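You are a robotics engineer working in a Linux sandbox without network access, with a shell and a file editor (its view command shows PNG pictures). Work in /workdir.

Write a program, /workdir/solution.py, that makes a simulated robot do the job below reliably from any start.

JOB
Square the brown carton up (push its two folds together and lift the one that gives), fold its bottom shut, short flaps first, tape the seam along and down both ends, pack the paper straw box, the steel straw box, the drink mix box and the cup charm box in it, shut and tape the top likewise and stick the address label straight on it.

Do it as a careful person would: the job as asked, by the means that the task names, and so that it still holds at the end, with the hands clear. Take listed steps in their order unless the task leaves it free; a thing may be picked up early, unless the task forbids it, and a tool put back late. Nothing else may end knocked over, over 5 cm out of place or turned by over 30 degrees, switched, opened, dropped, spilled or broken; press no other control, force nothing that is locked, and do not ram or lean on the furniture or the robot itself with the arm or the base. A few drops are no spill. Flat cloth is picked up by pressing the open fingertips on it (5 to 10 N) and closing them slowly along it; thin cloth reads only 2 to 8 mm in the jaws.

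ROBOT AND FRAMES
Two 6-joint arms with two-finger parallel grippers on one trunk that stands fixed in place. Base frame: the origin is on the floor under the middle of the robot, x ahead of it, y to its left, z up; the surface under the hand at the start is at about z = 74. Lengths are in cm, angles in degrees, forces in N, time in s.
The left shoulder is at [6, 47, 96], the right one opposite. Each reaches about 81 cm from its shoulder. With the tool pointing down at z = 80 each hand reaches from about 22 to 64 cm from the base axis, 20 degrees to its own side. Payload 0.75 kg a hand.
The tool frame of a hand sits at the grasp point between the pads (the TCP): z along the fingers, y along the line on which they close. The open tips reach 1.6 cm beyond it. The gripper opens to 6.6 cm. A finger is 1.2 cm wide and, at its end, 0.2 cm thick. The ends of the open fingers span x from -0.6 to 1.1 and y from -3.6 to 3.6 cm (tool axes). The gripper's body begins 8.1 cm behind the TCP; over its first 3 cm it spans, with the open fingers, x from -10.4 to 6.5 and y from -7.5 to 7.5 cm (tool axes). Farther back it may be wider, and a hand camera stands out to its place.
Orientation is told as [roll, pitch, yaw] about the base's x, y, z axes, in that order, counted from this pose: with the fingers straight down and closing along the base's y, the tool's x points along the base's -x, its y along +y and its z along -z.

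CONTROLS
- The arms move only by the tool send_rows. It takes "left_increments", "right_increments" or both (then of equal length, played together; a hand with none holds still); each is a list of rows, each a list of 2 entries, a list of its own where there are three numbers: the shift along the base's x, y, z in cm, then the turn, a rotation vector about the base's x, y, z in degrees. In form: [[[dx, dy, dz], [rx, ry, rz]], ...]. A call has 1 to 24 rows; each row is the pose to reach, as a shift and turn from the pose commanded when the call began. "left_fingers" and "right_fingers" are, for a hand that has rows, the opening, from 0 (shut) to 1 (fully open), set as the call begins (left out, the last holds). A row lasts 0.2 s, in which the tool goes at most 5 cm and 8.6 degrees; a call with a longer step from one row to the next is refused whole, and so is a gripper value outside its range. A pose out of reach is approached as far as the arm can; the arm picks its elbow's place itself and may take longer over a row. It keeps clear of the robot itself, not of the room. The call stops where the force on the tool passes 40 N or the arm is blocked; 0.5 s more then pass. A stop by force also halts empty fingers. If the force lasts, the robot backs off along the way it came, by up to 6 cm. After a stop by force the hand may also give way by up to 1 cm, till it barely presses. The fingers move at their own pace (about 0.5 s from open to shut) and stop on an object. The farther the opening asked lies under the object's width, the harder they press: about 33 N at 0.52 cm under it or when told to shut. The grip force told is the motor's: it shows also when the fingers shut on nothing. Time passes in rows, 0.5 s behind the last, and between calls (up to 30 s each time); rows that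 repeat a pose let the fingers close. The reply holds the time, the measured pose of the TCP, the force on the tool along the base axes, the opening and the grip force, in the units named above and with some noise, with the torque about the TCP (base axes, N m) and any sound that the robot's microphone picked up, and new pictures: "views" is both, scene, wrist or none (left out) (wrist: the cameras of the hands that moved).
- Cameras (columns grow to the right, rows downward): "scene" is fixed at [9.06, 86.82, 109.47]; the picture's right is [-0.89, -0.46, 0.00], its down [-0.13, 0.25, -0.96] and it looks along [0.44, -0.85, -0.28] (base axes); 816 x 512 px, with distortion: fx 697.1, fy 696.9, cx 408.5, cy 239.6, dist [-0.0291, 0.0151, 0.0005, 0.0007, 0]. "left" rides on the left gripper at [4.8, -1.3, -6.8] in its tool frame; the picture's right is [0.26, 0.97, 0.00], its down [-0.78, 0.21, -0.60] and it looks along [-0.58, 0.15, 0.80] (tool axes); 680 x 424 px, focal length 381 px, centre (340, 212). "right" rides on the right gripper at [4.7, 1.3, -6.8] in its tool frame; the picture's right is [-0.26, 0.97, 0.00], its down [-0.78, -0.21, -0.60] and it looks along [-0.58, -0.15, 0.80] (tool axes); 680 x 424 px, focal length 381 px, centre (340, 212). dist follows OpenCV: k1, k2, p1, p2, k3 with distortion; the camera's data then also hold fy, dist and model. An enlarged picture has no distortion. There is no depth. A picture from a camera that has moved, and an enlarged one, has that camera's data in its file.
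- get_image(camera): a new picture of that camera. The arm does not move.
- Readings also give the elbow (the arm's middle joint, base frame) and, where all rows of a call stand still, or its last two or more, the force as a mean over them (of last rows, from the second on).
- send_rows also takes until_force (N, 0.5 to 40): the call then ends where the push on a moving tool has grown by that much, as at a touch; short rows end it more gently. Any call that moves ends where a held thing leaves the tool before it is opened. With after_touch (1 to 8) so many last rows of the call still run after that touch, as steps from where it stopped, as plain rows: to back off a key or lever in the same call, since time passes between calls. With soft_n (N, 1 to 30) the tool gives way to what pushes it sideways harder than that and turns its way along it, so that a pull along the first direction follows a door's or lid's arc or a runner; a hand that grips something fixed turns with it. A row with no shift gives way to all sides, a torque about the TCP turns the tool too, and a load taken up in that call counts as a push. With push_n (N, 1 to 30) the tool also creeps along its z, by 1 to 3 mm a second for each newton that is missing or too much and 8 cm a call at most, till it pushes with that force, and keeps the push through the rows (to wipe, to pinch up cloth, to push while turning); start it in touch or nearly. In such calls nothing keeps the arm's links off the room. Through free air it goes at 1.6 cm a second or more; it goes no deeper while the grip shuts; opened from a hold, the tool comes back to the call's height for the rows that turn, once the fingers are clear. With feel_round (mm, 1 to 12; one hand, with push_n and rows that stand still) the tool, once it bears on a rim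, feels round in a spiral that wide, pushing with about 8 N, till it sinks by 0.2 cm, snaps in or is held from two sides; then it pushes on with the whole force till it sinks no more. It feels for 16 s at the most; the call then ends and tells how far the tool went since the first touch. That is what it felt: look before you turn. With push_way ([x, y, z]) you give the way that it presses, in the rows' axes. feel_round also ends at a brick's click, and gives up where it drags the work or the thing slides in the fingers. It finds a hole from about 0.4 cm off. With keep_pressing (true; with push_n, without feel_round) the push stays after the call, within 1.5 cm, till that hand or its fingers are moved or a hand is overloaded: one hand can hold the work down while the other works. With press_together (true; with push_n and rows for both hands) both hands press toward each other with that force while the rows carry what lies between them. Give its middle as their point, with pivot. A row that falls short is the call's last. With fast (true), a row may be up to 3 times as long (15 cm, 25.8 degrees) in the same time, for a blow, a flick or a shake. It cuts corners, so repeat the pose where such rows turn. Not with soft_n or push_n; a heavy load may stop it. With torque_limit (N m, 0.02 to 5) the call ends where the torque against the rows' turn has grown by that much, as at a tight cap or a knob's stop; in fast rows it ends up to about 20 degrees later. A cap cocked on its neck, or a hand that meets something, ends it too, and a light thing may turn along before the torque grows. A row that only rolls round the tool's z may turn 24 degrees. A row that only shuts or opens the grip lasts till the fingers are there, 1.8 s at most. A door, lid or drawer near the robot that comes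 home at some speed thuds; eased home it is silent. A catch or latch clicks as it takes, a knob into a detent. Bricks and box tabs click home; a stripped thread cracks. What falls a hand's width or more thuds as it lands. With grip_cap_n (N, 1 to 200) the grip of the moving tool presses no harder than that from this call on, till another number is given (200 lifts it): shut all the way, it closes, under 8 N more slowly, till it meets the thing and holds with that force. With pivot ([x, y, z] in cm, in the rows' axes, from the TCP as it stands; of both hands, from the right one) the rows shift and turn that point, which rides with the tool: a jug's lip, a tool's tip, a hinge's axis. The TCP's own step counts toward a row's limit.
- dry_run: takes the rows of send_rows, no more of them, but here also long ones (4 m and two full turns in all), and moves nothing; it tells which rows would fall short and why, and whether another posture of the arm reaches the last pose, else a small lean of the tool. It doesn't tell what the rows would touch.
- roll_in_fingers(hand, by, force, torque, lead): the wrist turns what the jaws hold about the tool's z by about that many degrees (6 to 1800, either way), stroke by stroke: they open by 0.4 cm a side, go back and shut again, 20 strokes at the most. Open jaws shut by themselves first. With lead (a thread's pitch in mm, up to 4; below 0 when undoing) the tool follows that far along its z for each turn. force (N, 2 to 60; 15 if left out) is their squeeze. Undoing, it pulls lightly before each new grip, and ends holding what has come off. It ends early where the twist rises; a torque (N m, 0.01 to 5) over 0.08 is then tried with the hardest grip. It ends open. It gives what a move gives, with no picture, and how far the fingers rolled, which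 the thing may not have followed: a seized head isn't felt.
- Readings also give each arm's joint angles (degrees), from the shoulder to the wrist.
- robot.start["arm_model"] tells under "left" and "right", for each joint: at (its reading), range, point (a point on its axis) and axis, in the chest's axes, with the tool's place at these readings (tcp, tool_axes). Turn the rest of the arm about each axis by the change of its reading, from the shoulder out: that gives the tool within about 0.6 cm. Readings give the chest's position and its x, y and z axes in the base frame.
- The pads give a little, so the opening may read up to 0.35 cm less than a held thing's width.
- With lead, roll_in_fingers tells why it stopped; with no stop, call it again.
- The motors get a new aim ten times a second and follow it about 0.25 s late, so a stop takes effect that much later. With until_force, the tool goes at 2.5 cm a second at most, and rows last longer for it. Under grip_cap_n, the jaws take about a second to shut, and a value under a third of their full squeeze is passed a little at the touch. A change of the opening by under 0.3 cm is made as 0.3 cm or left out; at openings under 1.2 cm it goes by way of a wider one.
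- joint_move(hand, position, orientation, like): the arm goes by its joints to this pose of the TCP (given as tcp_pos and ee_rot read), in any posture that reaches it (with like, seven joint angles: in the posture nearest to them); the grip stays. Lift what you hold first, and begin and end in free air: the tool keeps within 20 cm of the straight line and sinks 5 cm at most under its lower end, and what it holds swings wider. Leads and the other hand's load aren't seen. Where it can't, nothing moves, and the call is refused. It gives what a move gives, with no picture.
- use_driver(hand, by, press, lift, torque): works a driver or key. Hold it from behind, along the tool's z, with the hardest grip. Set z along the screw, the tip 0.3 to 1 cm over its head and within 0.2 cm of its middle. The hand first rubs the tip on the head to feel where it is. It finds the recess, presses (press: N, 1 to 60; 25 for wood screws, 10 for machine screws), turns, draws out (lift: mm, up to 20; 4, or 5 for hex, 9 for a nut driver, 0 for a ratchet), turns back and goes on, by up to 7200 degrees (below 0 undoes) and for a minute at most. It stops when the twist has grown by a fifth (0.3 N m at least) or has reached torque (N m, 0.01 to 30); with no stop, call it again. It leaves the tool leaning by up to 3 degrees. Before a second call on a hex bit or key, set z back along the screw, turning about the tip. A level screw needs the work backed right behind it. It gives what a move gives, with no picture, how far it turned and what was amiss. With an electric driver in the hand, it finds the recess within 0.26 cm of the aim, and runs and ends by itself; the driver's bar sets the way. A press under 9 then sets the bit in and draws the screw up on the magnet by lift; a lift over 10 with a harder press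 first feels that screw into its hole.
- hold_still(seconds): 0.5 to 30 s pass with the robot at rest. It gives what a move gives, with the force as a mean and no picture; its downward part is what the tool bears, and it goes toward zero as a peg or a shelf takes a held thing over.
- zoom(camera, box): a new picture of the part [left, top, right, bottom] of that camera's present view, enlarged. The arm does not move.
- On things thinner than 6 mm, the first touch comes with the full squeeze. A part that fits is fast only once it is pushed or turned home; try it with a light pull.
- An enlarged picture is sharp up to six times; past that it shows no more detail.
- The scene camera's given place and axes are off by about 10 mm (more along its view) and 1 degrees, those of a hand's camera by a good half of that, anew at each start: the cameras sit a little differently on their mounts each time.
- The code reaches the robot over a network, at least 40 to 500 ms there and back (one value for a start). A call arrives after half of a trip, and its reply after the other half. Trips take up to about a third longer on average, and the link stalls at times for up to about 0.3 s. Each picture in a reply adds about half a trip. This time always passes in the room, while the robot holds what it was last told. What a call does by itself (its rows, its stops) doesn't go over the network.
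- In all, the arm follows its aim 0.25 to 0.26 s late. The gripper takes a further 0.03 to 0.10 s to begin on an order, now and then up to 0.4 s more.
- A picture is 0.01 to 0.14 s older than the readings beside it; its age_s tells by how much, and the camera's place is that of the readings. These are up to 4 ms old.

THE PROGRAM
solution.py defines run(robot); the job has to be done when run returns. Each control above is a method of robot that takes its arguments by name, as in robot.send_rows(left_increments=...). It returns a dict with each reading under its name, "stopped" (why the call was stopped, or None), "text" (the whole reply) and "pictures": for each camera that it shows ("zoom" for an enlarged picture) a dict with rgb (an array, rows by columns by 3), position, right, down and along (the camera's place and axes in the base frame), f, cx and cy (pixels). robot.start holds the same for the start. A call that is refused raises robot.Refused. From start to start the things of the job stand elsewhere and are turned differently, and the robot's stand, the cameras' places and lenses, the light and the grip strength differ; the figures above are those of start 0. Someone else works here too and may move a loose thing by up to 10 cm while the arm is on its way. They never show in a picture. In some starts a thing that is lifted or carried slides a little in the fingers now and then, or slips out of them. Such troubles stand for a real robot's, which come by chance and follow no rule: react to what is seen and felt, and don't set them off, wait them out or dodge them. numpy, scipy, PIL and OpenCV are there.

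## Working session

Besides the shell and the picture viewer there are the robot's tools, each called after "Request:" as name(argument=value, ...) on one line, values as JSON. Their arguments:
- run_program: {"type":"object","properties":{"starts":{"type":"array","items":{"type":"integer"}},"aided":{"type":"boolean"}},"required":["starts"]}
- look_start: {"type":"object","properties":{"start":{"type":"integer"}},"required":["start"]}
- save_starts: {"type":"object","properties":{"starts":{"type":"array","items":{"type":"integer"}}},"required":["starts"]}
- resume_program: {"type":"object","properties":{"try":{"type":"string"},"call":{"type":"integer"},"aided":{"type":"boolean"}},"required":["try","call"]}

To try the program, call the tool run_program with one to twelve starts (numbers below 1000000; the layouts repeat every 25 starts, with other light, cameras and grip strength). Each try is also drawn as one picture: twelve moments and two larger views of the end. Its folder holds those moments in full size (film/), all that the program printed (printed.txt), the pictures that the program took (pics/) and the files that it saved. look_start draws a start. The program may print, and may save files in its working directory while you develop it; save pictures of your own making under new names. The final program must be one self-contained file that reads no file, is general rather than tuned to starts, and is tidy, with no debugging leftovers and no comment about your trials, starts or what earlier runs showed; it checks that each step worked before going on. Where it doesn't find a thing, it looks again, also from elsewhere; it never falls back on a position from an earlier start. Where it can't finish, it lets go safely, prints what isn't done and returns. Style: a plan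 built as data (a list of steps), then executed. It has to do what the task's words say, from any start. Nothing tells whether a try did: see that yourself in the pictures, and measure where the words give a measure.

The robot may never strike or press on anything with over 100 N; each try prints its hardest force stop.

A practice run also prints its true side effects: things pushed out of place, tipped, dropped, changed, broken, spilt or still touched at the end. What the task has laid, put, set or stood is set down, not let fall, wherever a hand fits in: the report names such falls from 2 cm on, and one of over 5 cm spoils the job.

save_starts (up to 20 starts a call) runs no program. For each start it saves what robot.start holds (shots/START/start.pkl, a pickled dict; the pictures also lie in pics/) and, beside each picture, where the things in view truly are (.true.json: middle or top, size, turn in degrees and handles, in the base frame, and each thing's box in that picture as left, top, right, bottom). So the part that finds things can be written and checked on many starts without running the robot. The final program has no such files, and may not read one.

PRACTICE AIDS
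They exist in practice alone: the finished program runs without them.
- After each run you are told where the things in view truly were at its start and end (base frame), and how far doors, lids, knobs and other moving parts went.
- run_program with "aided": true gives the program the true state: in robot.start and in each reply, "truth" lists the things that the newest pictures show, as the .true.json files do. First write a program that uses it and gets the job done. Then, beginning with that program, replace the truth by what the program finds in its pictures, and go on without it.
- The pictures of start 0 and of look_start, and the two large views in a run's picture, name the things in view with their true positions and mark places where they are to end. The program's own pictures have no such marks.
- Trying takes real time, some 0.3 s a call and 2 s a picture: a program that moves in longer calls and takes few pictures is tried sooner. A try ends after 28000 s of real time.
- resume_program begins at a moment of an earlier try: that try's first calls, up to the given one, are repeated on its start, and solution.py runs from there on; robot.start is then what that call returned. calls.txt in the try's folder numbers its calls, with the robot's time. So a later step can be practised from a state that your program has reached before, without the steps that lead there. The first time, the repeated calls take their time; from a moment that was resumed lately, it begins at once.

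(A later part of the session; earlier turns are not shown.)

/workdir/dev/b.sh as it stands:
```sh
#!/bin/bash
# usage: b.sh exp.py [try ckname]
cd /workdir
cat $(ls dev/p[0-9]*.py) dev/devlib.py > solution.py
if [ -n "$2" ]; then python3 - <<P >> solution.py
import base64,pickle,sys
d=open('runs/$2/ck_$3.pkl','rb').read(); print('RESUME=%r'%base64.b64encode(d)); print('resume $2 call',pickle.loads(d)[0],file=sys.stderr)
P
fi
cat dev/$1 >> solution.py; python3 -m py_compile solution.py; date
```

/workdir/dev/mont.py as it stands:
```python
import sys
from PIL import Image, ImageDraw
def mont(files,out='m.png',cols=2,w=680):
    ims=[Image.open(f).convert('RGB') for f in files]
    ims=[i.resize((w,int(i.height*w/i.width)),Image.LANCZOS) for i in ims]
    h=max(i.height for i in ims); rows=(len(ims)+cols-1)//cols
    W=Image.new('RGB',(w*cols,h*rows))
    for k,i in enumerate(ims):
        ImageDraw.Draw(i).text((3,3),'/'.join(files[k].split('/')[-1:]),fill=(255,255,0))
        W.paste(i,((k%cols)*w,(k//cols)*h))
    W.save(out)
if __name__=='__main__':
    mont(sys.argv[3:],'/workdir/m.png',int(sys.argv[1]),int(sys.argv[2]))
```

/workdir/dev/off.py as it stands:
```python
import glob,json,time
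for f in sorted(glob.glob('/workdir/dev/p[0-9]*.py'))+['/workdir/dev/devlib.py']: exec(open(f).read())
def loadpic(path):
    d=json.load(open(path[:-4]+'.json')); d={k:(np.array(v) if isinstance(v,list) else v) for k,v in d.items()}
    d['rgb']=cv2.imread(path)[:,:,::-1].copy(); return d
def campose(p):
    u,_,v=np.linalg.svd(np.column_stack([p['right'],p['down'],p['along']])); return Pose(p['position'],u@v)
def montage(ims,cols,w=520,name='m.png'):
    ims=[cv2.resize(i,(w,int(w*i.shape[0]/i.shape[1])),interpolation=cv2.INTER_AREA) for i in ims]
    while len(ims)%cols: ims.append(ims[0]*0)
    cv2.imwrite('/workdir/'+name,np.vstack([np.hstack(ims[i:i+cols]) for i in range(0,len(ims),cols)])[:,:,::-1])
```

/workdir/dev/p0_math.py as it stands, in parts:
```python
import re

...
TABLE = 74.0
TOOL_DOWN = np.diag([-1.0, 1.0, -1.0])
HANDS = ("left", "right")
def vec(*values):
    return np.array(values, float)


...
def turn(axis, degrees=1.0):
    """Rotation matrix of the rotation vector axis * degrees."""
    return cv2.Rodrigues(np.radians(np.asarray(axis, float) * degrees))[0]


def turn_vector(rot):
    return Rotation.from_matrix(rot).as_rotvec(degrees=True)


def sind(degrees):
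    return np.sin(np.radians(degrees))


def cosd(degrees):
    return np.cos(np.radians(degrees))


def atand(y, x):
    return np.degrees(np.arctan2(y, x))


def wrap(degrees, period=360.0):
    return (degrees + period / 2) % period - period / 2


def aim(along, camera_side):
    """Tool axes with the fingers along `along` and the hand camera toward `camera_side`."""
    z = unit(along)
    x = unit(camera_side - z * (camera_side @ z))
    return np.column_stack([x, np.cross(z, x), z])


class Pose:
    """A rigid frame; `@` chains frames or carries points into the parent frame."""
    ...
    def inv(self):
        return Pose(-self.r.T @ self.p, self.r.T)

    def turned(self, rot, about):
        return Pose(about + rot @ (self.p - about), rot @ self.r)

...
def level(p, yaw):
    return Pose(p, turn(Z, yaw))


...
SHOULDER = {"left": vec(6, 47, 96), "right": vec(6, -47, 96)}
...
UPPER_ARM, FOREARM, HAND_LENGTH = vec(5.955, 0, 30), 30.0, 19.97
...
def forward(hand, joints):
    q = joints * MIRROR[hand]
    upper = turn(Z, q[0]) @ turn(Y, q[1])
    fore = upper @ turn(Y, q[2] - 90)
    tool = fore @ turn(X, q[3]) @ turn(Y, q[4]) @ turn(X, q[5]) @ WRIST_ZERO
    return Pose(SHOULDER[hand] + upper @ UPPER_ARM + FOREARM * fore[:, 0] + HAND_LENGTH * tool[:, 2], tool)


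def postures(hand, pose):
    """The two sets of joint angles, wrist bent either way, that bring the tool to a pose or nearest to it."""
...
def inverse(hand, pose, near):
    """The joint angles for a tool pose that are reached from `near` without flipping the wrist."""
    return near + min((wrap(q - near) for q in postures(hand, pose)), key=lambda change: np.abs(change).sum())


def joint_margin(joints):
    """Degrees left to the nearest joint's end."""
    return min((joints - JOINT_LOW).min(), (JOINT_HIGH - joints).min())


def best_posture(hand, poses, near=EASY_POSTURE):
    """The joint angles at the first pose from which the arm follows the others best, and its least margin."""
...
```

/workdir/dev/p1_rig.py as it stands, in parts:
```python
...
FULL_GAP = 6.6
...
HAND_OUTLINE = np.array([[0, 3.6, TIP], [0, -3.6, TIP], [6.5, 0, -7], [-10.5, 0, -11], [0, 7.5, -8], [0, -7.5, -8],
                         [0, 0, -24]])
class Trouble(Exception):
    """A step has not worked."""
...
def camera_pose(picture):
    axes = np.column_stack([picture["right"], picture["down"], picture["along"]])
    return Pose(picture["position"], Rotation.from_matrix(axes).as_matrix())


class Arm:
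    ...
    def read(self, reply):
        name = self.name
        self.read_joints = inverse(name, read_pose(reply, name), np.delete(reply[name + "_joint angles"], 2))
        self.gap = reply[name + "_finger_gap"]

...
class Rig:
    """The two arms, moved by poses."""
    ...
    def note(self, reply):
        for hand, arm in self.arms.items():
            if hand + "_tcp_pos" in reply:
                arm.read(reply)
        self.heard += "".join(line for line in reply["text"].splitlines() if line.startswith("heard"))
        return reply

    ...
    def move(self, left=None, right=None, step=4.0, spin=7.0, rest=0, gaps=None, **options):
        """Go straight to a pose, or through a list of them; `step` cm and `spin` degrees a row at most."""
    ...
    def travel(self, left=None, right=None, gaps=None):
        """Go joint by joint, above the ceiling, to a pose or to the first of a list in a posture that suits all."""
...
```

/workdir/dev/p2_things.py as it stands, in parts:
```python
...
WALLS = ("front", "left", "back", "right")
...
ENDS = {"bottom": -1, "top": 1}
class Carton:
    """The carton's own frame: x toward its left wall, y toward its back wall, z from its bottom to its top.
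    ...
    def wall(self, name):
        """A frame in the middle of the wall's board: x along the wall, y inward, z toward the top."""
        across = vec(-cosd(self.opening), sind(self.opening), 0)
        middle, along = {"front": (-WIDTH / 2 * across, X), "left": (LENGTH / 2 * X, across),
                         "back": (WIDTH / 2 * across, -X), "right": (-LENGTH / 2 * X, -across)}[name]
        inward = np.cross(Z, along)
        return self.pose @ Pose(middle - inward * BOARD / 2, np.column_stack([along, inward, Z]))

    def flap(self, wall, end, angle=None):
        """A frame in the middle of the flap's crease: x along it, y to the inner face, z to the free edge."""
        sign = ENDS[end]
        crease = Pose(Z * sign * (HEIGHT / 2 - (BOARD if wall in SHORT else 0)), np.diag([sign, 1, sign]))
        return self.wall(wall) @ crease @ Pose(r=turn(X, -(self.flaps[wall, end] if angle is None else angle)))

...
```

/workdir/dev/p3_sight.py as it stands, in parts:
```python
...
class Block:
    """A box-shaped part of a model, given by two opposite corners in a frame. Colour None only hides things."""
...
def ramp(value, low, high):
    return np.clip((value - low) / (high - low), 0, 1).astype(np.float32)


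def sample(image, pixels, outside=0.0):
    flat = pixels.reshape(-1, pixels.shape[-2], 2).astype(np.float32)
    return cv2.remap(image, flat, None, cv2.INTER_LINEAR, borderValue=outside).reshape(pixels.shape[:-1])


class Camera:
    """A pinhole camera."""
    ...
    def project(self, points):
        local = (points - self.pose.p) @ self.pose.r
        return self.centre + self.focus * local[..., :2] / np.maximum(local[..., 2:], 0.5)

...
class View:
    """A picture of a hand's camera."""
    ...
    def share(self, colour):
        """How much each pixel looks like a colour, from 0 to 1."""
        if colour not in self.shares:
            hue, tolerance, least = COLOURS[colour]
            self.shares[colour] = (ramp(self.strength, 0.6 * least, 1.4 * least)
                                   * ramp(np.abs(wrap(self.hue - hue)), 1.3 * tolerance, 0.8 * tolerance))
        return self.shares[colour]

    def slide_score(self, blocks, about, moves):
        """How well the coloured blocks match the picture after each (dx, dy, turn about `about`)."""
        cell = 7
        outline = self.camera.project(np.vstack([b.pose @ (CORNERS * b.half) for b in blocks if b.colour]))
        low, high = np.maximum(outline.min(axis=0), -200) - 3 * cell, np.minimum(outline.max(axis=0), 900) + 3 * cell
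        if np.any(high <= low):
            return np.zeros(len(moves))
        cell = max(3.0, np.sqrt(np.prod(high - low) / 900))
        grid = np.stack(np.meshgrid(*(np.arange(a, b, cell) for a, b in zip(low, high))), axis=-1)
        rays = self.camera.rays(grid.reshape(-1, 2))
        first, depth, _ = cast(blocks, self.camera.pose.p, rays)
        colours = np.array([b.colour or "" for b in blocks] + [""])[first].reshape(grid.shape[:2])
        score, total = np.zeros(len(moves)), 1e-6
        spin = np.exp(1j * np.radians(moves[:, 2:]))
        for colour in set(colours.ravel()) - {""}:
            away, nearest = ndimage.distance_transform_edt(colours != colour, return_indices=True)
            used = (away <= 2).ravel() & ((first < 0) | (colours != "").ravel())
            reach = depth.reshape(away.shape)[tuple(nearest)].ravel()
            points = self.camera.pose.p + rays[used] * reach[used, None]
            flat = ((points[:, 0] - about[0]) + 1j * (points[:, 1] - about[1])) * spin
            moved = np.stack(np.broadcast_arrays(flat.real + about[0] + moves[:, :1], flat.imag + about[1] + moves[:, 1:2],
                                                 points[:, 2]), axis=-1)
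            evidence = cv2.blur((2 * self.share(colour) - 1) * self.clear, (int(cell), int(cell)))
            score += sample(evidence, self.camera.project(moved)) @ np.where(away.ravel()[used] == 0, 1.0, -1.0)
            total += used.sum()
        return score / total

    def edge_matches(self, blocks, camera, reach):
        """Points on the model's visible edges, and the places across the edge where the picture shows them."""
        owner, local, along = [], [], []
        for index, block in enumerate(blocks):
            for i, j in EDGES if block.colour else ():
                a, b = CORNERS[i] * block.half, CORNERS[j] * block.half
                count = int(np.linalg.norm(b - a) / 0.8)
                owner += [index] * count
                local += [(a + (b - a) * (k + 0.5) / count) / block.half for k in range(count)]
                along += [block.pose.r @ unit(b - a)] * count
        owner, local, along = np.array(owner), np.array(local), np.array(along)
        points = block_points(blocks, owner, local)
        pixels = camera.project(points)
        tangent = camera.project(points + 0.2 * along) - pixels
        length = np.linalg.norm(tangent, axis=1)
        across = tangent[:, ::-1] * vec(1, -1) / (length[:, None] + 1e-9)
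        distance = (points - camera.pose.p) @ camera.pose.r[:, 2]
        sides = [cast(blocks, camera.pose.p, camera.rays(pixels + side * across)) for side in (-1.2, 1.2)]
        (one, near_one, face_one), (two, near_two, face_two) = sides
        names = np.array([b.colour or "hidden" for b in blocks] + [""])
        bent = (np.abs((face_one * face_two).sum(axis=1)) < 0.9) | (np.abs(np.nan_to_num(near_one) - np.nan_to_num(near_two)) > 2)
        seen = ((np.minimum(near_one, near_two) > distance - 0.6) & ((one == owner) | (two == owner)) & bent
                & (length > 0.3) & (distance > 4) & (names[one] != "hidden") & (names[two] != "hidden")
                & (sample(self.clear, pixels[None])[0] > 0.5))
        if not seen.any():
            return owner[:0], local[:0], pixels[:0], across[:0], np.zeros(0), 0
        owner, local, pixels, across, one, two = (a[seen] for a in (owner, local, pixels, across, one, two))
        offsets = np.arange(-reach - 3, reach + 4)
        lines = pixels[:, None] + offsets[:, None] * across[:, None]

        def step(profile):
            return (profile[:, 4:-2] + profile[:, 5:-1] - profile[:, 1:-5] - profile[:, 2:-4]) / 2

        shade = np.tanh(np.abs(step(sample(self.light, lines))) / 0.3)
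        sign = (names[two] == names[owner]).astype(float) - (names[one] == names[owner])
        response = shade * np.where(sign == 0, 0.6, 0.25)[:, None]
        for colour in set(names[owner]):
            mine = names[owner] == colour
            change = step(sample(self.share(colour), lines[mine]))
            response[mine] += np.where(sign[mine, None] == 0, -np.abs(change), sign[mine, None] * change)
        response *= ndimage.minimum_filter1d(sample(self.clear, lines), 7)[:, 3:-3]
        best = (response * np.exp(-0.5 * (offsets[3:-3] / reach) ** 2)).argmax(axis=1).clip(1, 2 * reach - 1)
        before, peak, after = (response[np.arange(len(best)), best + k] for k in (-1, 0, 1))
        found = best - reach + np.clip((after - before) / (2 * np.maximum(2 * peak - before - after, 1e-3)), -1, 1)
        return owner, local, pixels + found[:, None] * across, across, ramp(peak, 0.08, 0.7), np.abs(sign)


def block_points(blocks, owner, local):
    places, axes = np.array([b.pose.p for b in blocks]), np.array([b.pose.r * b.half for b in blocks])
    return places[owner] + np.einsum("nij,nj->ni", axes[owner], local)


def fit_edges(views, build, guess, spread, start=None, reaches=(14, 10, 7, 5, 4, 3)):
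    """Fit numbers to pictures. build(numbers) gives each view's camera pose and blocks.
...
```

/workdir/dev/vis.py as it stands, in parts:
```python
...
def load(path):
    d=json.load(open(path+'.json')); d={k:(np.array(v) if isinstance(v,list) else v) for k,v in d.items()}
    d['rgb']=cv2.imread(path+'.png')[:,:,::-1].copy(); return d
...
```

```bash
cd /workdir; python3 - <<'P'
import pickle,glob
d=pickle.load(open('runs/052_start0/cal.pkl','rb')); f=sorted(glob.glob('runs/052_start0/pics/*.png'))[3:]
print(' '.join(x for e,x in zip(d,f) if any(t['name']=='red tape gun' for t in e[5])))
P
ls runs/04[0-9]*/pics/*right.png runs/01*/pics/*right.png 2>/dev/null | grep -v 000_ | head -20; python3 dev/mont.py 3 600 runs/052_start0/pics/179_right.png runs/050_start0/pics/175_zoom.png runs/050_start0/pics/$(ls runs/050_start0/pics | grep png | sed -n 14p)
```

```text
runs/052_start0/pics/007_left.png runs/052_start0/pics/014_left.png runs/052_start0/pics/052_left.png runs/052_start0/pics/061_left.png runs/052_start0/pics/074_left.png runs/052_start0/pics/078_left.png runs/052_start0/pics/081_left.png runs/052_start0/pics/086_left.png runs/052_start0/pics/093_left.png runs/052_start0/pics/097_left.png runs/052_start0/pics/104_left.png runs/052_start0/pics/107_left.png runs/052_start0/pics/111_left.png runs/052_start0/pics/114_left.png runs/052_start0/pics/124_right.png runs/052_start0/pics/128_right.png runs/052_start0/pics/138_right.png runs/052_start0/pics/189_right.png runs/052_start0/pics/218_right.png
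runs/011_start0/pics/006_right.png
runs/011_start0/pics/008_right.png
runs/011_start0/pics/012_right.png
runs/011_start0/pics/013_right.png
runs/012_start0/pics/006_right.png
runs/012_start0/pics/009_right.png
runs/012_start0/pics/020_right.png
runs/012_start0/pics/022_right.png
runs/012_start0/pics/032_right.png
runs/012_start0/pics/035_right.png
runs/013_start0/pics/007_right.png
runs/013_start0/pics/009_right.png
runs/013_start0/pics/011_right.png
runs/013_start0/pics/013_right.png
runs/013_start0/pics/016_right.png
runs/013_start0/pics/018_right.png
runs/015_start0/pics/009_right.png
runs/015_start0/pics/023_right.png
runs/015_start0/pics/025_right.png
runs/015_start0/pics/027_right.png
```

View /workdir/m.png

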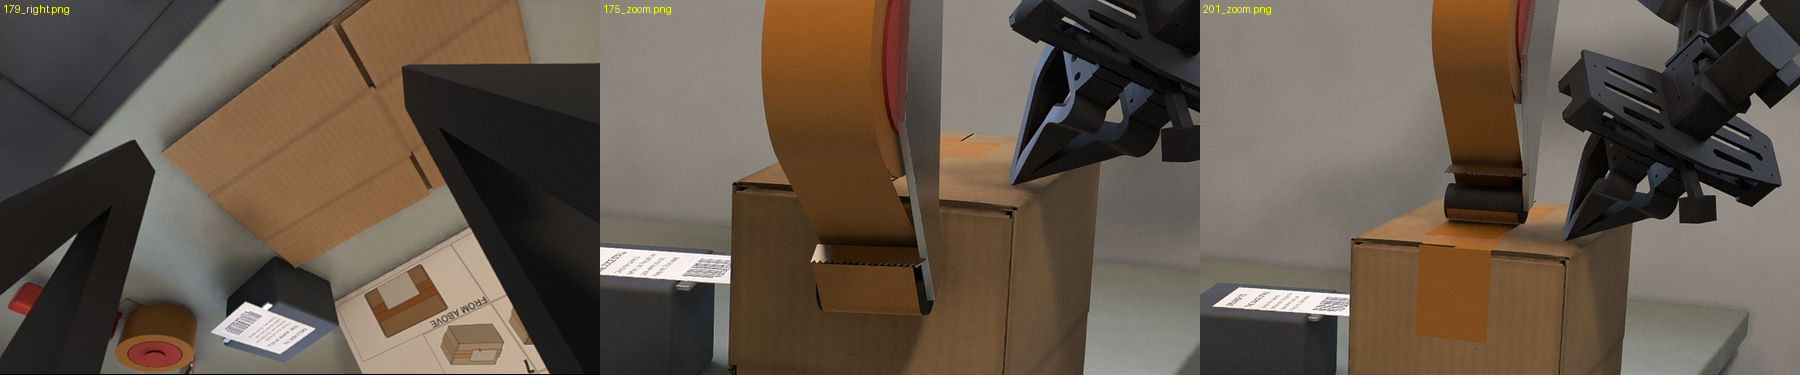

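```bash
cd /workdir; git mv 2>/dev/null; mv dev/p2_things.py dev/p3_things.py; mv dev/p3_sight.py dev/p2_sight.py; sed -i 's/p\[0-2\]/p[0-9]/' dev/clash.py
python3 - <<'P'
s=open('/workdir/dev/p2_sight.py').read()
s=s.replace('''        if colour not in self.shares:
            hue''','''        if colour == "white" and colour not in self.shares:
            paper = cv2.morphologyEx(self.light, cv2.MORPH_CLOSE, np.ones((9, 9)))
            table = np.median(self.light[self.clear > 0])
            self.shares[colour] = ramp(paper, table + 0.05, table + 0.22) * ramp(self.strength, 0.3, 0.2)
        if colour not in self.shares:
            hue''')
s=s.replace('''        cell = 7
''','').replace("-200) - 3 * cell","-200) - 20").replace("900) + 3 * cell","900) + 20")
s=s.replace('''            evidence = cv2.blur((2 * self.share(colour) - 1) * self.clear, (int(cell), int(cell)))''','''            evidence = cv2.blur((2 * self.share(colour) - 1) * self.usable(colour), (int(cell), int(cell)))''')
s=s.replace('''    def slide_score(''','''    def usable(self, colour):
        """Dark patches are taken for the robot and left out, except round the label, which lies on a dark feeder."""
        return np.ones_like(self.clear) if colour == "white" else self.clear

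    def slide_score(''')
s=s.replace('''        owner, local, along = [], [], []
''','''        owner, local, along = [], [], []
        usable = self.usable(blocks[0].colour)
''').replace("sample(self.clear, pixels[None])[0] > 0.5","sample(usable, pixels[None])[0] > 0.5").replace("sample(self.clear, lines)","sample(usable, lines)")
s+='''

def slide(views, blocks, pose, reach, swing):
    """The pose on the table, within a reach and a turn of the given one, at which the blocks match best."""
    pitch = max(0.6, reach / 10)
    shifts = pitch * np.arange(-round(reach / pitch), round(reach / pitch) + 1)
    turns = np.linspace(-swing, swing, 2 * int(np.ceil(swing / 6)) + 1)
    moves = np.stack(np.meshgrid(shifts, shifts, turns), axis=-1).reshape(-1, 3)
    score = sum(view.slide_score(blocks, pose.p, moves) for view in views)
    return slid(pose, moves[np.argmax(score - 1e-4 * np.abs(moves).sum(axis=1))])


def slid(pose, move):
    return pose.turned(turn(Z, move[2]), pose.p) + vec(move[0], move[1], 0)


def place(views, blocks_at, pose, reach=3.0, swing=8.0, shape=(), leeway=()):
    """Find a thing on the table. blocks_at(pose, *shape) is its model; its shape numbers are fitted too."""
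    if reach > 6:
        pose = slide(views, blocks_at(pose, *shape), pose, reach, swing)
        reach, swing = 2.0, 6.0
    if reach:
        pose = slide(views, blocks_at(pose, *shape), pose, reach, swing)

    def build(numbers):
        blocks = blocks_at(slid(pose, numbers), *numbers[3:])
        return [(view.camera, blocks) for view in views]

    numbers, _, support = fit_edges(views, build, vec(0, 0, 0, *shape), vec(1.5, 1.5, 6, *leeway), reaches=(10, 7, 5, 3, 3))
    return slid(pose, numbers), numbers[3:], support
'''
open('/workdir/dev/p2_sight.py','w').write(s)
P
cat >> dev/p3_things.py <<'P'


def flat_carton(pose):
    """The folded carton whose middle lies at a level pose, its top flaps toward that pose's x."""
    return Carton(pose @ Pose((0, 0, 0.6), np.column_stack([Y, Z, X])), 2.0)


# ---------------------------------------------------------------- the tape gun, the goods and the label

GUN_ROLL, GUN_ROLLER, GUN_NOSE = vec(3.15, 0.75, 0), vec(14.1, -5, 0.2), vec(14.5, -5, -2.9)
GUN_REST, GUN_WEIGHT, ROLLER_RADIUS = 2.9, 4.9, 1.25
GOODS = {"steel straw box": (vec(16, 4, 2.4), "blue"), "paper straw box": (vec(16, 4, 3.2), "red"),
         "drink mix box": (vec(7, 4.5, 3.6), "orange"), "cup charm box": (vec(6, 4.5, 3), "purple")}
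TRAY_FLOOR = TABLE + 0.4
LABEL, FEEDER_TOP = vec(11.4, 7.6, 0.02), TABLE + 7.5


def disc(frame, radius, low, high, colour):
    half = radius * vec(cosd(15), sind(15)) * 1.01
    return [Block(frame @ level((0, 0, 0), a), (*-half, low), (*half, high), colour) for a in range(0, 180, 30)]


def gun_blocks(pose):
    """The gun lies on its side: x from the handle to the nose, y from the roller to the tape roll."""
    axle = pose @ Pose(GUN_ROLL)
    handle = Block(pose, (-15.3, -2.9, -1.5), (-3.4, -0.75, 1.5), "red")
    return [handle] + disc(axle, 5.5, -2.2, 2.6, "card") + disc(axle, 3.8, -2.3, 2.7, "red")


def goods_blocks(name, pose):
    size, colour = GOODS[name]
    return [Block(pose, -size / 2, size / 2, colour)]


def label_blocks(pose):
    return [Block(pose, -LABEL / 2, LABEL / 2, "white")]
P
cat > dev/p4_eyes.py <<'P'


# ---------------------------------------------------------------- looking

PARK = {"left": Pose((30, 46, 108), TOOL_DOWN), "right": Pose((30, -46, 108), TOOL_DOWN)}
SIDE = {"left": 1, "right": -1}
OTHER = {"left": "right", "right": "left"}


def heading_of(direction):
    return atand(direction[1], direction[0])


def in_reach(hand, pose):
    """Whether the arm can stand there with room to spare, clear of the trunk."""
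    wrist = pose @ vec(0, 0, -HAND_LENGTH)
    return np.linalg.norm(wrist - SHOULDER[hand]) < 58 and wrist[0] > 21


class Eyes:
    """Takes pictures with the hands' cameras and calibrates the arms by them."""

    def __init__(self, rig):
        self.rig, self.white = rig, {}

    def shoot(self, hand):
        arm, picture = self.rig.arms[hand], self.rig.robot.get_image(camera=hand)["pictures"][hand]
        joints = inverse(hand, camera_pose(picture) @ arm.mount.inv(), arm.read_joints)
        pose = forward(hand, joints + arm.error) @ arm.mount @ arm.mount_error
        view = View(picture["rgb"], Camera(pose, picture["f"], vec(picture["cx"], picture["cy"]) - 0.5), self.white.get(hand))
        view.hand, view.joints = hand, joints
        self.white[hand] = view.white
        return view

    def viewpoints(self, hand, target, heading, dip, distance):
        """Tool poses, with their joint angles, from which the camera sees the target between the open fingers."""
        along = vec(cosd(heading) * cosd(dip), sind(heading) * cosd(dip), -sind(dip))
        for roll in range(0, 360, 20):
            axes = aim(along, vec(-sind(heading), cosd(heading), 0)) @ turn(Z, roll) @ turn(X, -6)
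            pose = Pose(target - distance * along, axes) @ self.rig.arms[hand].mount.inv()
            if in_reach(hand, pose):
                for joints in postures(hand, pose):
                    if joint_margin(joints) > 12 and abs(joints[4]) > 25:
                        yield pose, joints

    def look(self, hand, target, heading, dip, distance):
        """A picture from the given side and steepness, or from the nearest to them that the arm can reach."""
        arm = self.rig.arms[hand]
        easy = heading_of(target - SHOULDER[hand])
        for share in np.linspace(0, 1, 6):
            towards = heading + share * wrap(easy - heading)
            choice = [(np.abs(joints - arm.joints).max() + 200 * (joints[4] < 0), pose) for pose, joints
                      in self.viewpoints(hand, target, towards, dip + share * (50 - dip), distance)
                      if (pose @ HAND_OUTLINE)[:, 2].min() > TABLE + 9]
            if choice:
                self.rig.travel(**{hand: min(choice, key=lambda entry: entry[0])[1]}, gaps={hand: FULL_GAP})
                return self.shoot(hand)
        raise Trouble(f"the {hand} hand cannot get to look there")

    def spread_viewpoints(self, hand, target, count):
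        """Viewpoints whose wrist angles differ as much as possible."""
        pool = [(pose, joints) for heading in range(-150, 180, 30) for dip, distance in ((42, 44), (58, 38), (78, 41))
                for pose, joints in self.viewpoints(hand, target, heading, dip, distance)
                if joints[4] > 0 and np.abs(joints[3:]).max() < 125 and pose.p[0] < 58 and pose.p[2] > TABLE + 21
                and (pose @ HAND_OUTLINE)[:, 2].min() > TABLE + 17]
        angles = np.array([joints * vec(1.5, 1.5, 1.5, 1, 1.5, 0.7) for _, joints in pool])
        picked = [np.argmax(angles[:, 5])]
        while len(picked) < count:
            picked.append(np.argmax(np.linalg.norm(angles[:, None] - angles[picked], axis=2).min(axis=1)))
        return [pool[k][0] for k in sorted(picked, key=lambda k: angles[k, 5])]

    def calibrate(self, pose):
        """Find each arm's joint and camera errors from many views of the flat carton that lies near a pose."""
        views = []
        for hand in HANDS:
            for viewpoint in self.spread_viewpoints(hand, pose.p, 7):
                self.rig.travel(**{hand: viewpoint})
                views.append(self.shoot(hand))
            self.rig.travel(**{hand: PARK[hand]})

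        def cameras(numbers):
            errors = dict(zip(HANDS, numbers[:24].reshape(2, 12)))
            for view in views:
                error = errors[view.hand]
                eye = forward(view.hand, view.joints + error[6:]) @ self.rig.arms[view.hand].mount
                yield Camera(eye @ Pose(error[:3], turn(error[3:6])), view.camera.focus, view.camera.centre)

        def build(numbers):
            blocks = flat_carton(slid(pose, numbers[24:])).blocks()
            return [(camera, blocks) for camera in cameras(numbers)]

        marks = vec((8, 12, 1), (-8, 12, 1), (8, -12, 1), (-8, -12, 1))
        seen = [view.camera.project(slide([view], flat_carton(pose).blocks(), pose, 6, 8) @ marks) for view in views]
        spread = vec(*[0.4, 0.4, 0.8, 0.35, 0.35, 0.35, 0.6, 0.6, 0.6, 2, 2, 2] * 2, 4, 4, 6)

        def misses(numbers):
            points = slid(pose, numbers[24:]) @ marks
            pixels = [camera.project(points) - wanted for camera, wanted in zip(cameras(numbers), seen)]
            return np.concatenate([np.ravel(pixels) / 8, numbers / spread])

        rough = optimize.least_squares(misses, np.zeros(27), loss="soft_l1", x_scale=spread, max_nfev=12).x
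        numbers, doubt, support = fit_edges(views, build, np.zeros(27), spread, rough, (20, 14, 10, 7, 5, 3, 3))
        dbg('cal', numbers=numbers, doubt=doubt, support=support, views=views, built=build(numbers))  # DEV
        if support < 0.75:
            raise Trouble("the pictures of the flat carton do not agree")
        for hand, error in zip(HANDS, numbers[:24].reshape(2, 12)):
            self.rig.arms[hand].calibrate(error)
        return slid(pose, numbers[24:])
P
cat > dev/p5_job.py <<'P'


# ---------------------------------------------------------------- the job

class Job:
    """What is known of the things, and the steps of the work."""

    def __init__(self, robot):
        self.rig = Rig(robot)
        self.eyes = Eyes(self.rig)
        self.carton = self.gun = self.gun_home = self.label = None
        self.goods = {}

    def search(self, what, hand, blocks_at, pose, sights, reach, swing, least=0.6):
        """Look for a thing from one (heading, dip, distance) after another until it is found."""
        for sight in sights:
            view = self.eyes.look(hand, pose.p, *sight)
            found, _, support = place([view], blocks_at, pose, reach, swing)
            dbg(what, pose=found, support=support, views=[view], built=[(view.camera, blocks_at(found))])  # DEV
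            if support > least:
                return found
        raise Trouble(f"the {what} was not found")

    def calibrate(self):
        self.rig.travel(**PARK, gaps=dict(left=FULL_GAP, right=FULL_GAP))
        sights = [(-50, 62, 50), (-70, 55, 52), (-30, 55, 52)]
        rough = self.search("flat carton", "left", lambda pose: flat_carton(pose).blocks(), level((46, -7, TABLE), 0),
                            sights, 20, 36, least=0.25)
        self.carton = flat_carton(self.eyes.calibrate(rough))

    def survey(self):
        middle = self.carton.pose.p
        self.find_label(level((middle[0] + 9, middle[1] - 24, FEEDER_TOP), 0))
        self.find_gun(level((self.label.p[0] - 9, self.label.p[1] - 17, TABLE + GUN_REST), 0))
        self.gun_home = self.gun
        self.rig.travel(right=PARK["right"])
        for name, (size, _) in GOODS.items():
            self.goods[name] = level((middle[0], middle[1] + 40, TRAY_FLOOR + size[2] / 2), 0)
        self.find_goods(list(GOODS))
        self.rig.travel(left=PARK["left"])

    def find_label(self, near):
        sights = [(20, 70, 36), (0, 55, 34), (50, 60, 38)]
        self.label = self.search("label", "right", label_blocks, near, sights, 14, 30)

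    def find_gun(self, near):
        sights = [(0, 78, 38), (-30, 60, 38), (30, 60, 42)]
        self.gun = self.search("tape gun", "right", gun_blocks, near, sights, 14, 36)

    def find_goods(self, names):
        """Find boxes near where they were last seen; a box that glare or a finger hides gets another look."""
        missing = list(names)
        for sight in [(0, 72, 36), (-45, 58, 36), (45, 58, 36), (0, 50, 40)]:
            view = self.eyes.look("left", np.mean([self.goods[name].p for name in missing], axis=0), *sight)
            for name in list(missing):
                pose, _, support = place([view], partial(goods_blocks, name), self.goods[name], 18, 36)
                dbg(name, pose=pose, support=support, views=[view], built=[(view.camera, goods_blocks(name, pose))])  # DEV
                if support > 0.55:
                    self.goods[name] = pose
                    missing.remove(name)
            if not missing:
                return
        raise Trouble(f"the {missing[0]} was not found")
P
sed -i 's/^import re$/import re\nfrom functools import partial/' dev/p0_math.py
cp dev/devlib.py dev/devlib_old.py
cat > dev/devlib.py <<'P'

import pickle, base64, sys, time, io, traceback
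np.set_printoptions(precision=2, suppress=True, linewidth=200)
DEV={'truth':{},'n':0,'pics':0}
def T(o): return {t['name'].replace('brown carton ',''):t for t in o.get('truth',[])}
class Tap:
    def __init__(s,robot,n=0): s.r=robot; DEV['n']=n; s.start=robot.start; s.Refused=robot.Refused; DEV['truth'].update(T(robot.start)); DEV['scene']=DEV.get('scene') or {k:v for k,v in robot.start.get('pictures',{}).get('scene',{}).items() if k!='rgb'}; DEV['robot']=s
    def __getattr__(s,name):
        f=getattr(s.r,name)
        def call(**kw):
            DEV['n']+=1; o=f(**kw); DEV['last']=o
            if o.get('truth'): DEV['truth'].update(T(o)); DEV['seen']=o
            for l in o['text'].split('\n'):
                if name in('send_rows','hold_still','joint_move') and not l.startswith(('time','left_','right_','chest','stops so')) and 'joints allow' not in l and not l.startswith('heard: rip'): print(f"   >> #{DEV['n']}",l[:200])
            return o
        return call
def zoom_at(P,size):
    p=DEV['scene']; d=np.array(P,float)-p['position']; z=d@p['along']; u,v=p['cx']+p['f']*(d@p['right'])/z,p['cy']+p['f']*(d@p['down'])/z; H,W=512,816
    r=min(size/2*p['f']/z,W/2-1); rh=r*H/W; u=np.clip(u,r,W-r); v=np.clip(v,rh,H-rh)
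    return DEV['robot'].zoom(camera='scene',box=[int(u-r),int(v-rh),int(u+r),int(v+rh)])
def st(b,tag='',hands=HANDS):
    s=f"{tag} #{DEV['n']}"
    for h in hands:
        a=b.arms[h]; s+=f" | {h[0]} p={a.pose.p.round(1)} e={(a.pose.p-a.goal.p).round(1)} er={np.round(turn_vector(a.pose.r@a.goal.r.T),0)} g={a.gap} m={joint_margin(a.joints):.0f}"
    print(s)
def ck(job,name):
    r=job.rig.robot; job.rig.robot=None; f=io.BytesIO()
    class P(pickle.Pickler):
        def persistent_id(s,o):
            if isinstance(o,type) and globals().get(o.__name__) is o and o.__module__==__name__: return o.__name__
    P(f).dump((job,DEV['scene'])); pickle.dump((DEV['n'],None,f.getvalue()),open(f'ck_{name}.pkl','wb')); job.rig.robot=r; print(f"[ck {name} #{DEV['n']}]")
RESUME=None
def begin(robot):
    if RESUME is None: return Job(Tap(robot))
    n,_,s=pickle.loads(base64.b64decode(RESUME))
    class U(pickle.Unpickler):
        def persistent_load(s,n): return globals()[n]
    job,DEV['scene']=U(io.BytesIO(s)).load(); job.rig.robot=Tap(robot,n); job.rig.note(robot.start); return job
def overlay(view,camera,blocks,text=''):
    im=cv2.resize(view.rgb,None,fx=1.5,fy=1.5); im[cv2.resize(view.clear,None,fx=1.5,fy=1.5)<.5]//=2
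    m=view.edge_matches(blocks,camera,3)
    if len(m[0]):
        for p,t,s in zip(camera.project(block_points(blocks,m[0],m[1])),m[4],m[5]):
            cv2.circle(im,(int(1.5*p[0]+.75),int(1.5*p[1]+.75)),2,(255,0,0) if t<.2 else (0,255,0) if s else (0,255,255),-1)
    cv2.putText(im,text,(6,28),0,.9,(255,255,0),2); return im
def gun_true(t,near,ty=None):
    c=np.array(t['centre']); h=np.array(t['handles'][0])
    def f(w):
        R=turn(w)@near.r; tl=np.degrees(np.arccos(np.clip(R[2,2],-1,1)))
        return np.r_[(c+R@vec(-9.35,-1.83,0.05)-h)/.05,(tl-t['tilt'])/.4,wrap(atand(R[1,0],R[0,0])-t['yaw'])*np.hypot(R[0,0],R[1,0])/.5*(abs(R[2,0])<.9),w/100,(0 if ty is None else (R[:,2]@ty)/.03)]
    return Pose(c,turn(optimize.least_squares(f,np.zeros(3)+.01).x)@near.r)
def carton_true(t,prior):
    fl=dict(prior.flaps); th=prior.opening
    for w in WALLS:
        for e in ENDS:
            if f'{w} {e} flap' in t: fl[w,e]=t[f'{w} {e} flap']['now']
    for w in ('left','right','back'):
        if f'{w} wall' in t: th=t[f'{w} wall']['now'] if w!='back' else 180-t[f'{w} wall']['now']
    def mk(x): return Carton(Pose(prior.pose.p+x[:3],turn(x[3:6])@prior.pose.r),th,fl)
    def f(x):
        c=mk(x); r=[x*1e-3]
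        if 'brown carton' in t: r.append(c.wall('front').p-t['brown carton']['centre'])
        for w in WALLS:
            if f'{w} wall' in t: r.append(c.wall(w).p-t[f'{w} wall']['centre'])
            for e in ENDS:
                d=t.get(f'{w} {e} flap')
                if d: F=c.flap(w,e); r+=[F.p-d['pivot'],F@vec(0,0,3.5)-d['centre']]
        return np.concatenate(r)
    s=optimize.least_squares(f,np.zeros(6)); c=mk(s.x); c.err=np.abs(s.fun).max(); return c
def cs(c):
    return f"p={c.pose.p.round(1)} yaw={c.pose.yaw:.0f} ez={c.pose.r[:,2].round(2)} open={c.opening:.0f} b={[round(c.flaps[w,'bottom']) for w in WALLS]} t={[round(c.flaps[w,'top']) for w in WALLS]}"
def see(prior,tag='',size=55):
    t=T(zoom_at(prior.pose.p,size))
    if t: c=carton_true(t,prior); print('  true',tag,f"#{DEV['n']}",cs(c)); return c
NAMES={'label':'address label','tape gun':'red tape gun'}
def dbg(tag,views=(),built=(),pose=None,carton=None,support=0,**kw):
    s=f"{tag} #{DEV['n']} sup={support:.2f}"
    if pose is not None:
        s+=f" p={pose.p.round(1)} yaw={pose.yaw:.1f}"; t=DEV['truth'].get(NAMES.get(tag,tag))
        if t: s+=f"  err={(pose.p-t['centre']).round(1)} {wrap(pose.yaw-t['yaw'],90):.1f}"
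    if carton is not None:
        s+=' '+cs(carton)
        if DEV.get('seen') and DEV['seen'] is DEV['last']:
            c=carton_true(T(DEV['seen']),carton); s+=f"\n      err={(carton.pose.p-c.pose.p).round(1)} {turn_vector(carton.pose.r@c.pose.r.T).round(0)} true "+cs(c).split('] ',2)[2]
    if 'numbers' in kw: n=kw.pop('numbers'); d=kw.pop('doubt'); s+=f"\n  L{n[:12].round(1)} R{n[12:24].round(1)}\n  doubt {d[[0,1,2,6,7,8,9,10]]} {d[[12,13,14,18,19,20,21,22]]}"
    print(s,*[f'{k}={v}' for k,v in kw.items()])
    for v,b in zip(views,built):
        DEV['pics']+=1; cv2.imwrite(f"v{DEV['n']:04d}_{DEV['pics']:03d}_{tag.split()[0]}.jpg",overlay(v,*b,f"#{DEV['n']} {tag} {support:.2f}")[:,:,::-1])
def ik(h,p): q,m=best_posture(h,p if isinstance(p,list) else [p]); return q.round(),round(m)
P
cat > dev/e26.py <<'P'
def run(robot):
    j=begin(robot); t=time.process_time()
    j.calibrate(); print('cpu',time.process_time()-t); c=carton_true(DEV['truth'],j.carton); print('carton err',j.carton.pose.p-c.pose.p,j.carton.pose.yaw-c.pose.yaw)
    j.survey(); print('cpu',time.process_time()-t); ck(j,'survey')
P
cat > dev/vm.sh <<'P'
#!/bin/bash
# usage: vm.sh rundir cols width pattern [tail n] [head n]
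cd /workdir/runs/$1*/ 2>/dev/null || cd /workdir/runs/$1; python3 /workdir/dev/mont.py $2 $3 $(ls v*.jpg | grep -E "$4" | tail -${5:-100} | head -${6:-100})
P
chmod +x dev/vm.sh; cat dev/mont.py; dev/b.sh e26.py
```

```text
import sys
from PIL import Image, ImageDraw
def mont(files,out='m.png',cols=2,w=680):
    ims=[Image.open(f).convert('RGB') for f in files]
    ims=[i.resize((w,int(i.height*w/i.width)),Image.LANCZOS) for i in ims]
    h=max(i.height for i in ims); rows=(len(ims)+cols-1)//cols
    W=Image.new('RGB',(w*cols,h*rows))
    for k,i in enumerate(ims):
        ImageDraw.Draw(i).text((3,3),'/'.join(files[k].split('/')[-1:]),fill=(255,255,0))
        W.paste(i,((k%cols)*w,(k//cols)*h))
    W.save(out)
if __name__=='__main__':
    mont(sys.argv[3:],'/workdir/m.png',int(sys.argv[1]),int(sys.argv[2]))
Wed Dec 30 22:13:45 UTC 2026
```

Request:
run_program(starts=[0], aided=true)

```text
start 0: the program crashed; ended at 126 s after 50 calls; force stops 0; side effects: none; picture: runs/053_start0/film.png
truly, at the start (base frame, cm): brown carton middle [49.2, 4.8, 74.2], turned -95.0 degrees; paper straw box middle [52.5, 44.5, 76.0], turned -4.0 degrees; brown carton inside top [45.0, 5.1, 81.3], turned -95.0 degrees; steel straw box middle [52.0, 37.3, 75.6], turned -4.0 degrees; drink mix box middle [56.7, 29.6, 76.2], turned -4.0 degrees; cup charm box middle [46.3, 30.3, 75.9], turned -4.0 degrees; address label middle [59.3, -26.8, 81.5], turned -80.0 degrees; brown carton back bottom flap middle [39.7, -8.4, 75.1], turned to 0.0 degrees (shut 90.0, open 0.0); brown carton right bottom flap middle [39.8, -12.0, 74.4], turned to -0.0 degrees (shut 90.0, open 0.0); brown carton front bottom flap middle [40.8, 5.5, 74.2], turned to 0.0 degrees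 (shut 90.0, open 0.0); brown carton left bottom flap middle [41.5, 9.0, 74.8], turned to 0.0 degrees (shut 90.0, open 0.0); white goods tray middle [52.0, 37.2, 74.6], turned -94.0 degrees; brown carton back wall middle [48.0, -9.1, 75.1], turned to 178.0 degrees (shut 90.0, open 0.0); brown carton left wall middle [49.5, 8.3, 74.8], turned to 2.0 degrees (shut 90.0, open 0.0); brown carton back top flap middle [56.4, -9.9, 75.1], turned to 0.0 degrees (shut 90.0, open 0.0); brown carton front top flap middle [57.5, 4.1, 74.2], turned to 0.0 degrees (shut 90.0, open 0.0)
truly, at the end (base frame, cm): brown carton middle [49.2, 4.8, 74.2], turned -95.0 degrees; paper straw box middle [52.5, 44.5, 76.0], turned -4.0 degrees; brown carton inside top [45.0, 5.1, 81.3], turned -95.0 degrees; steel straw box middle [52.0, 37.3, 75.6], turned -4.0 degrees; drink mix box middle [56.7, 29.6, 76.2], turned -4.0 degrees; cup charm box middle [46.3, 30.3, 75.9], turned -4.0 degrees; address label middle [59.3, -26.8, 81.5], turned -80.0 degrees; red tape gun middle [50.9, -44.6, 76.9], turned -2.0 degrees; white goods tray middle [52.0, 37.2, 74.6], turned -94.0 degrees
truly, parts that move: brown carton back bottom flap turns from 90 (shut) to 0 (open) degrees: 0 at the start, 0 to 0 on the way, 0 at the end; brown carton right bottom flap turns from 90 (shut) to 0 (open) degrees: -0 at the start, -0 to -0 on the way, -0 at the end; brown carton front bottom flap turns from 90 (shut) to 0 (open) degrees: 0 at the start, 0 to 0 on the way, 0 at the end; brown carton left bottom flap turns from 90 (shut) to 0 (open) degrees: 0 at the start, 0 to 0 on the way, 0 at the end; brown carton back wall turns from 90 (shut) to 0 (open) degrees: 178 at the start, 178 to 178 on the way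, 178 at the end; brown carton left wall turns from 90 (shut) to 0 (open) degrees: 2 at the start, 2 to 2 on the way, 2 at the end; brown carton back top flap turns from 90 (shut) to 0 (open) degrees: 0 at the start, 0 to 0 on the way, 0 at the end; brown carton front top flap turns from 90 (shut) to 0 (open) degrees: 0 at the start, 0 to 0 on the way, 0 at the end
flat carton #3 sup=0.89 p=[48.9 -2.5 74. ] yaw=-4.4
cal #42 sup=0.95
  L[ 0.6 -0.3 -0.7 -0.3  0.1  0.1 -0.1  0.2 -0.   0.  -0.2 -0.8] R[ 0.7  0.2  1.5 -0.2  0.2  0.2 -1.  -0.  -0.2  2.7  0.   1.3]
  doubt [0.09 0.07 0.1  0.06 0.11 0.09 0.03 0.04] [0.07 0.08 0.07 0.08 0.09 0.08 0.03 0.05]
cpu 5.480678071000001
carton err [ 0.1   0.03 -0.02] 0.3806233440867004
label #44 sup=0.91 p=[ 59.3 -26.6  81.5] yaw=10.2  err=[0.  0.2 0. ] 0.2
tape gun #46 sup=0.49 p=[ 51.5 -42.8  76.9] yaw=-27.3  err=[0.6 1.8 0. ] -25.3
tape gun #48 sup=0.57 p=[ 51.6 -44.2  76.9] yaw=-0.3  err=[0.7 0.4 0. ] 1.7
tape gun #50 sup=0.58 p=[ 51.5 -44.3  76.9] yaw=-1.3  err=[0.6 0.3 0. ] 0.7
Traceback (most recent call last):
  File "solution.py", line 944, in run
    j.survey(); print('cpu',time.process_time()-t); ck(j,'survey')
    ~~~~~~~~^^
  File "solution.py", line 822, in survey
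    self.find_gun(level((self.label.p[0] - 9, self.label.p[1] - 17, TABLE + GUN_REST), 0))
    ~~~~~~~~~~~~~^^^^^^^^^^^^^^^^^^^^^^^^^^^^^^^^^^^^^^^^^^^^^^^^^^^^^^^^^^^^^^^^^^^^^^^^^
  File "solution.py", line 836, in find_gun
    self.gun = self.search("tape gun", "right", gun_blocks, near, sights, 14, 36)
               ~~~~~~~~~~~^^^^^^^^^^^^^^^^^^^^^^^^^^^^^^^^^^^^^^^^^^^^^^^^^^^^^^^
  File "solution.py", line 810, in search
    raise Trouble(f"the {what} was not found")
<run_path>.Trouble: the tape gun was not found
```

```bash
cd /workdir; dev/vm.sh 053 2 800 "tape|label"
```

```text
(no output)
```

View /workdir/m.png

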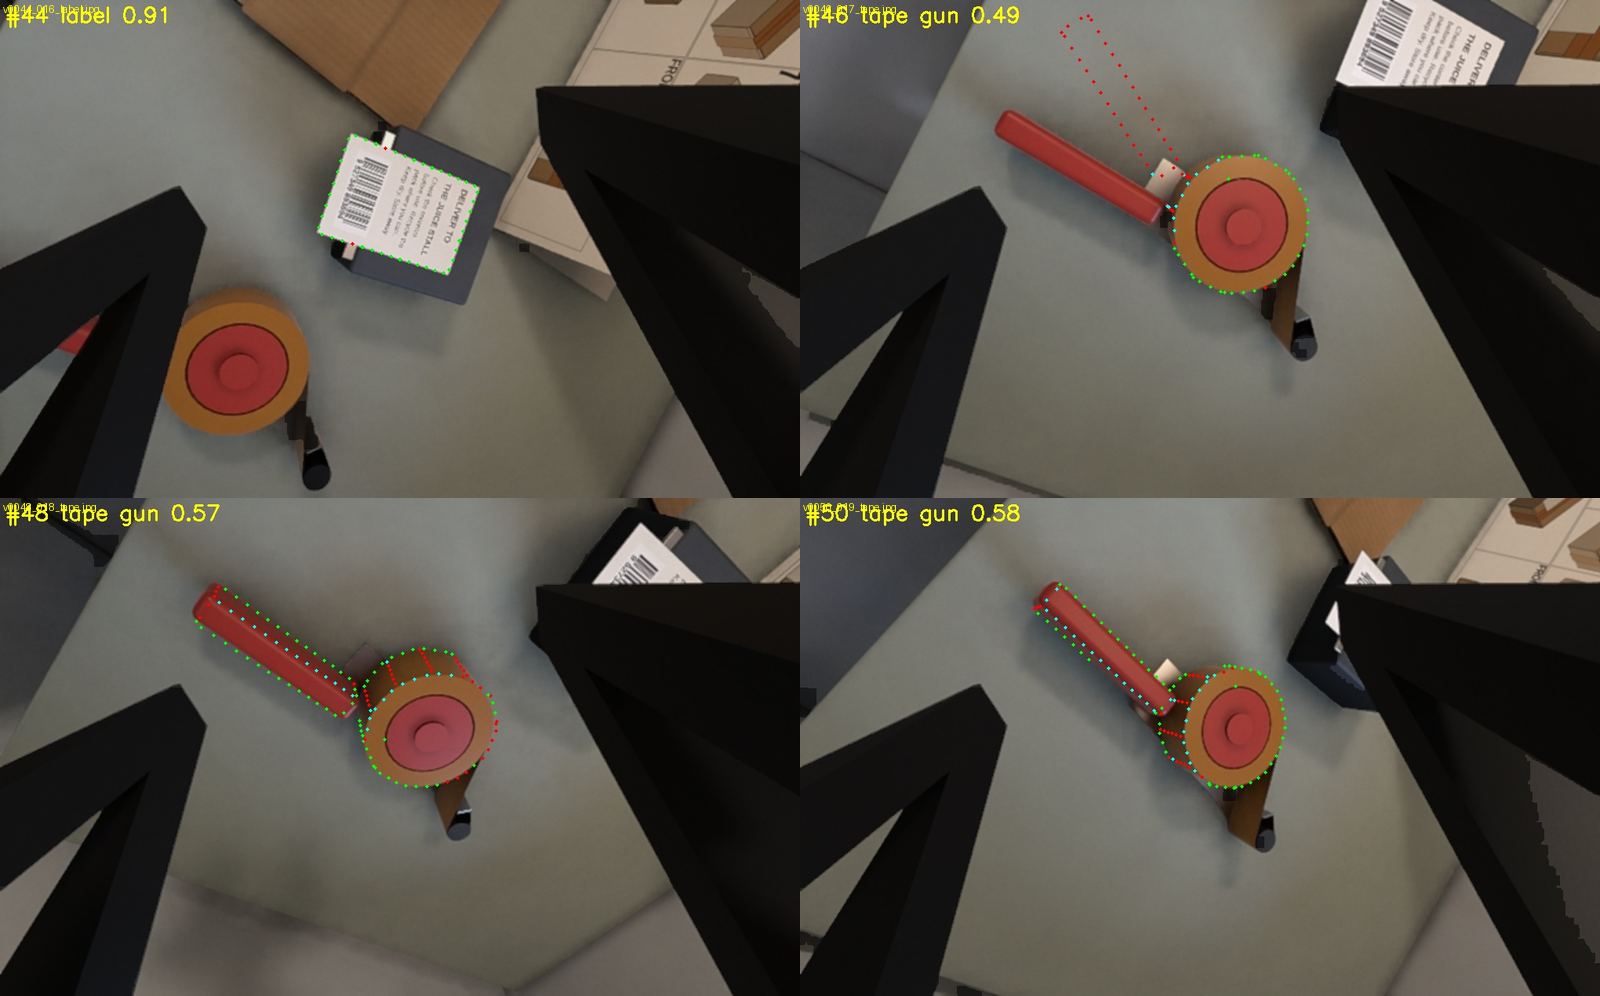

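```bash
cd /workdir; python3 - <<'P'
s=open('dev/p2_sight.py').read()
s=s.replace("""        bent = (np.abs((face_one * face_two).sum(axis=1)) < 0.9) | (np.abs(np.nan_to_num(near_one) - np.nan_to_num(near_two)) > 2)
""","""        bent = ((np.abs((face_one * face_two).sum(axis=1)) < 0.8) | (names[one] != names[two])
                | (np.maximum(near_one, near_two) > distance + 2))
""")
s=s.replace("reach, swing = 2.0, 6.0","reach, swing = 2.0, max(6.0, swing / 2)")
open('dev/p2_sight.py','w').write(s)
s=open('dev/devlib.py').read()
s=s.replace("""    for v,b in zip(views,built):
""","""    if views and tag!='cal': pickle.dump(([(cv2.imencode('.png',v.rgb)[1],v.camera.pose.p,v.camera.pose.r,v.white) for v in views],DEV['truth'],T(DEV.get('seen',{}))),open(f"v{DEV['n']:04d}_{tag.split()[0]}.pkl",'wb'))
    for v,b in zip(views,built):
""")
open('dev/devlib.py','w').write(s)
s=open('dev/p5_job.py').read()
s=s.replace('gun_blocks, near, sights, 14, 36)','gun_blocks, near, sights, 14, 36, least=0.95)')
open('dev/p5_job.py','w').write(s)
P
cat >> dev/off.py <<'P'
def loadviews(f):
    V,t,seen=pickle.load(open(f,'rb'))
    return [View(cv2.imdecode(im,1),Camera(Pose(p,r),380.6,vec(339.5,211.5)),w) for im,p,r,w in V],t,seen
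P
cat > dev/e26.py <<'P'
def run(robot):
    j=begin(robot); t=time.process_time()
    j.calibrate(); c=carton_true(DEV['truth'],j.carton); print('carton err',j.carton.pose.p-c.pose.p,j.carton.pose.yaw-c.pose.yaw)
    try: j.survey()
    except Trouble as e: print(e)
    middle=j.carton.pose.p; j.rig.travel(right=PARK['right'])
    for name, (size, _) in GOODS.items(): j.goods[name] = level((middle[0], middle[1] + 40, TRAY_FLOOR + size[2] / 2), 0)
    j.find_goods(list(GOODS)); print('cpu',time.process_time()-t)
P
dev/b.sh e26.py
```

```text
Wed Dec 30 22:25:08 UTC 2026
```

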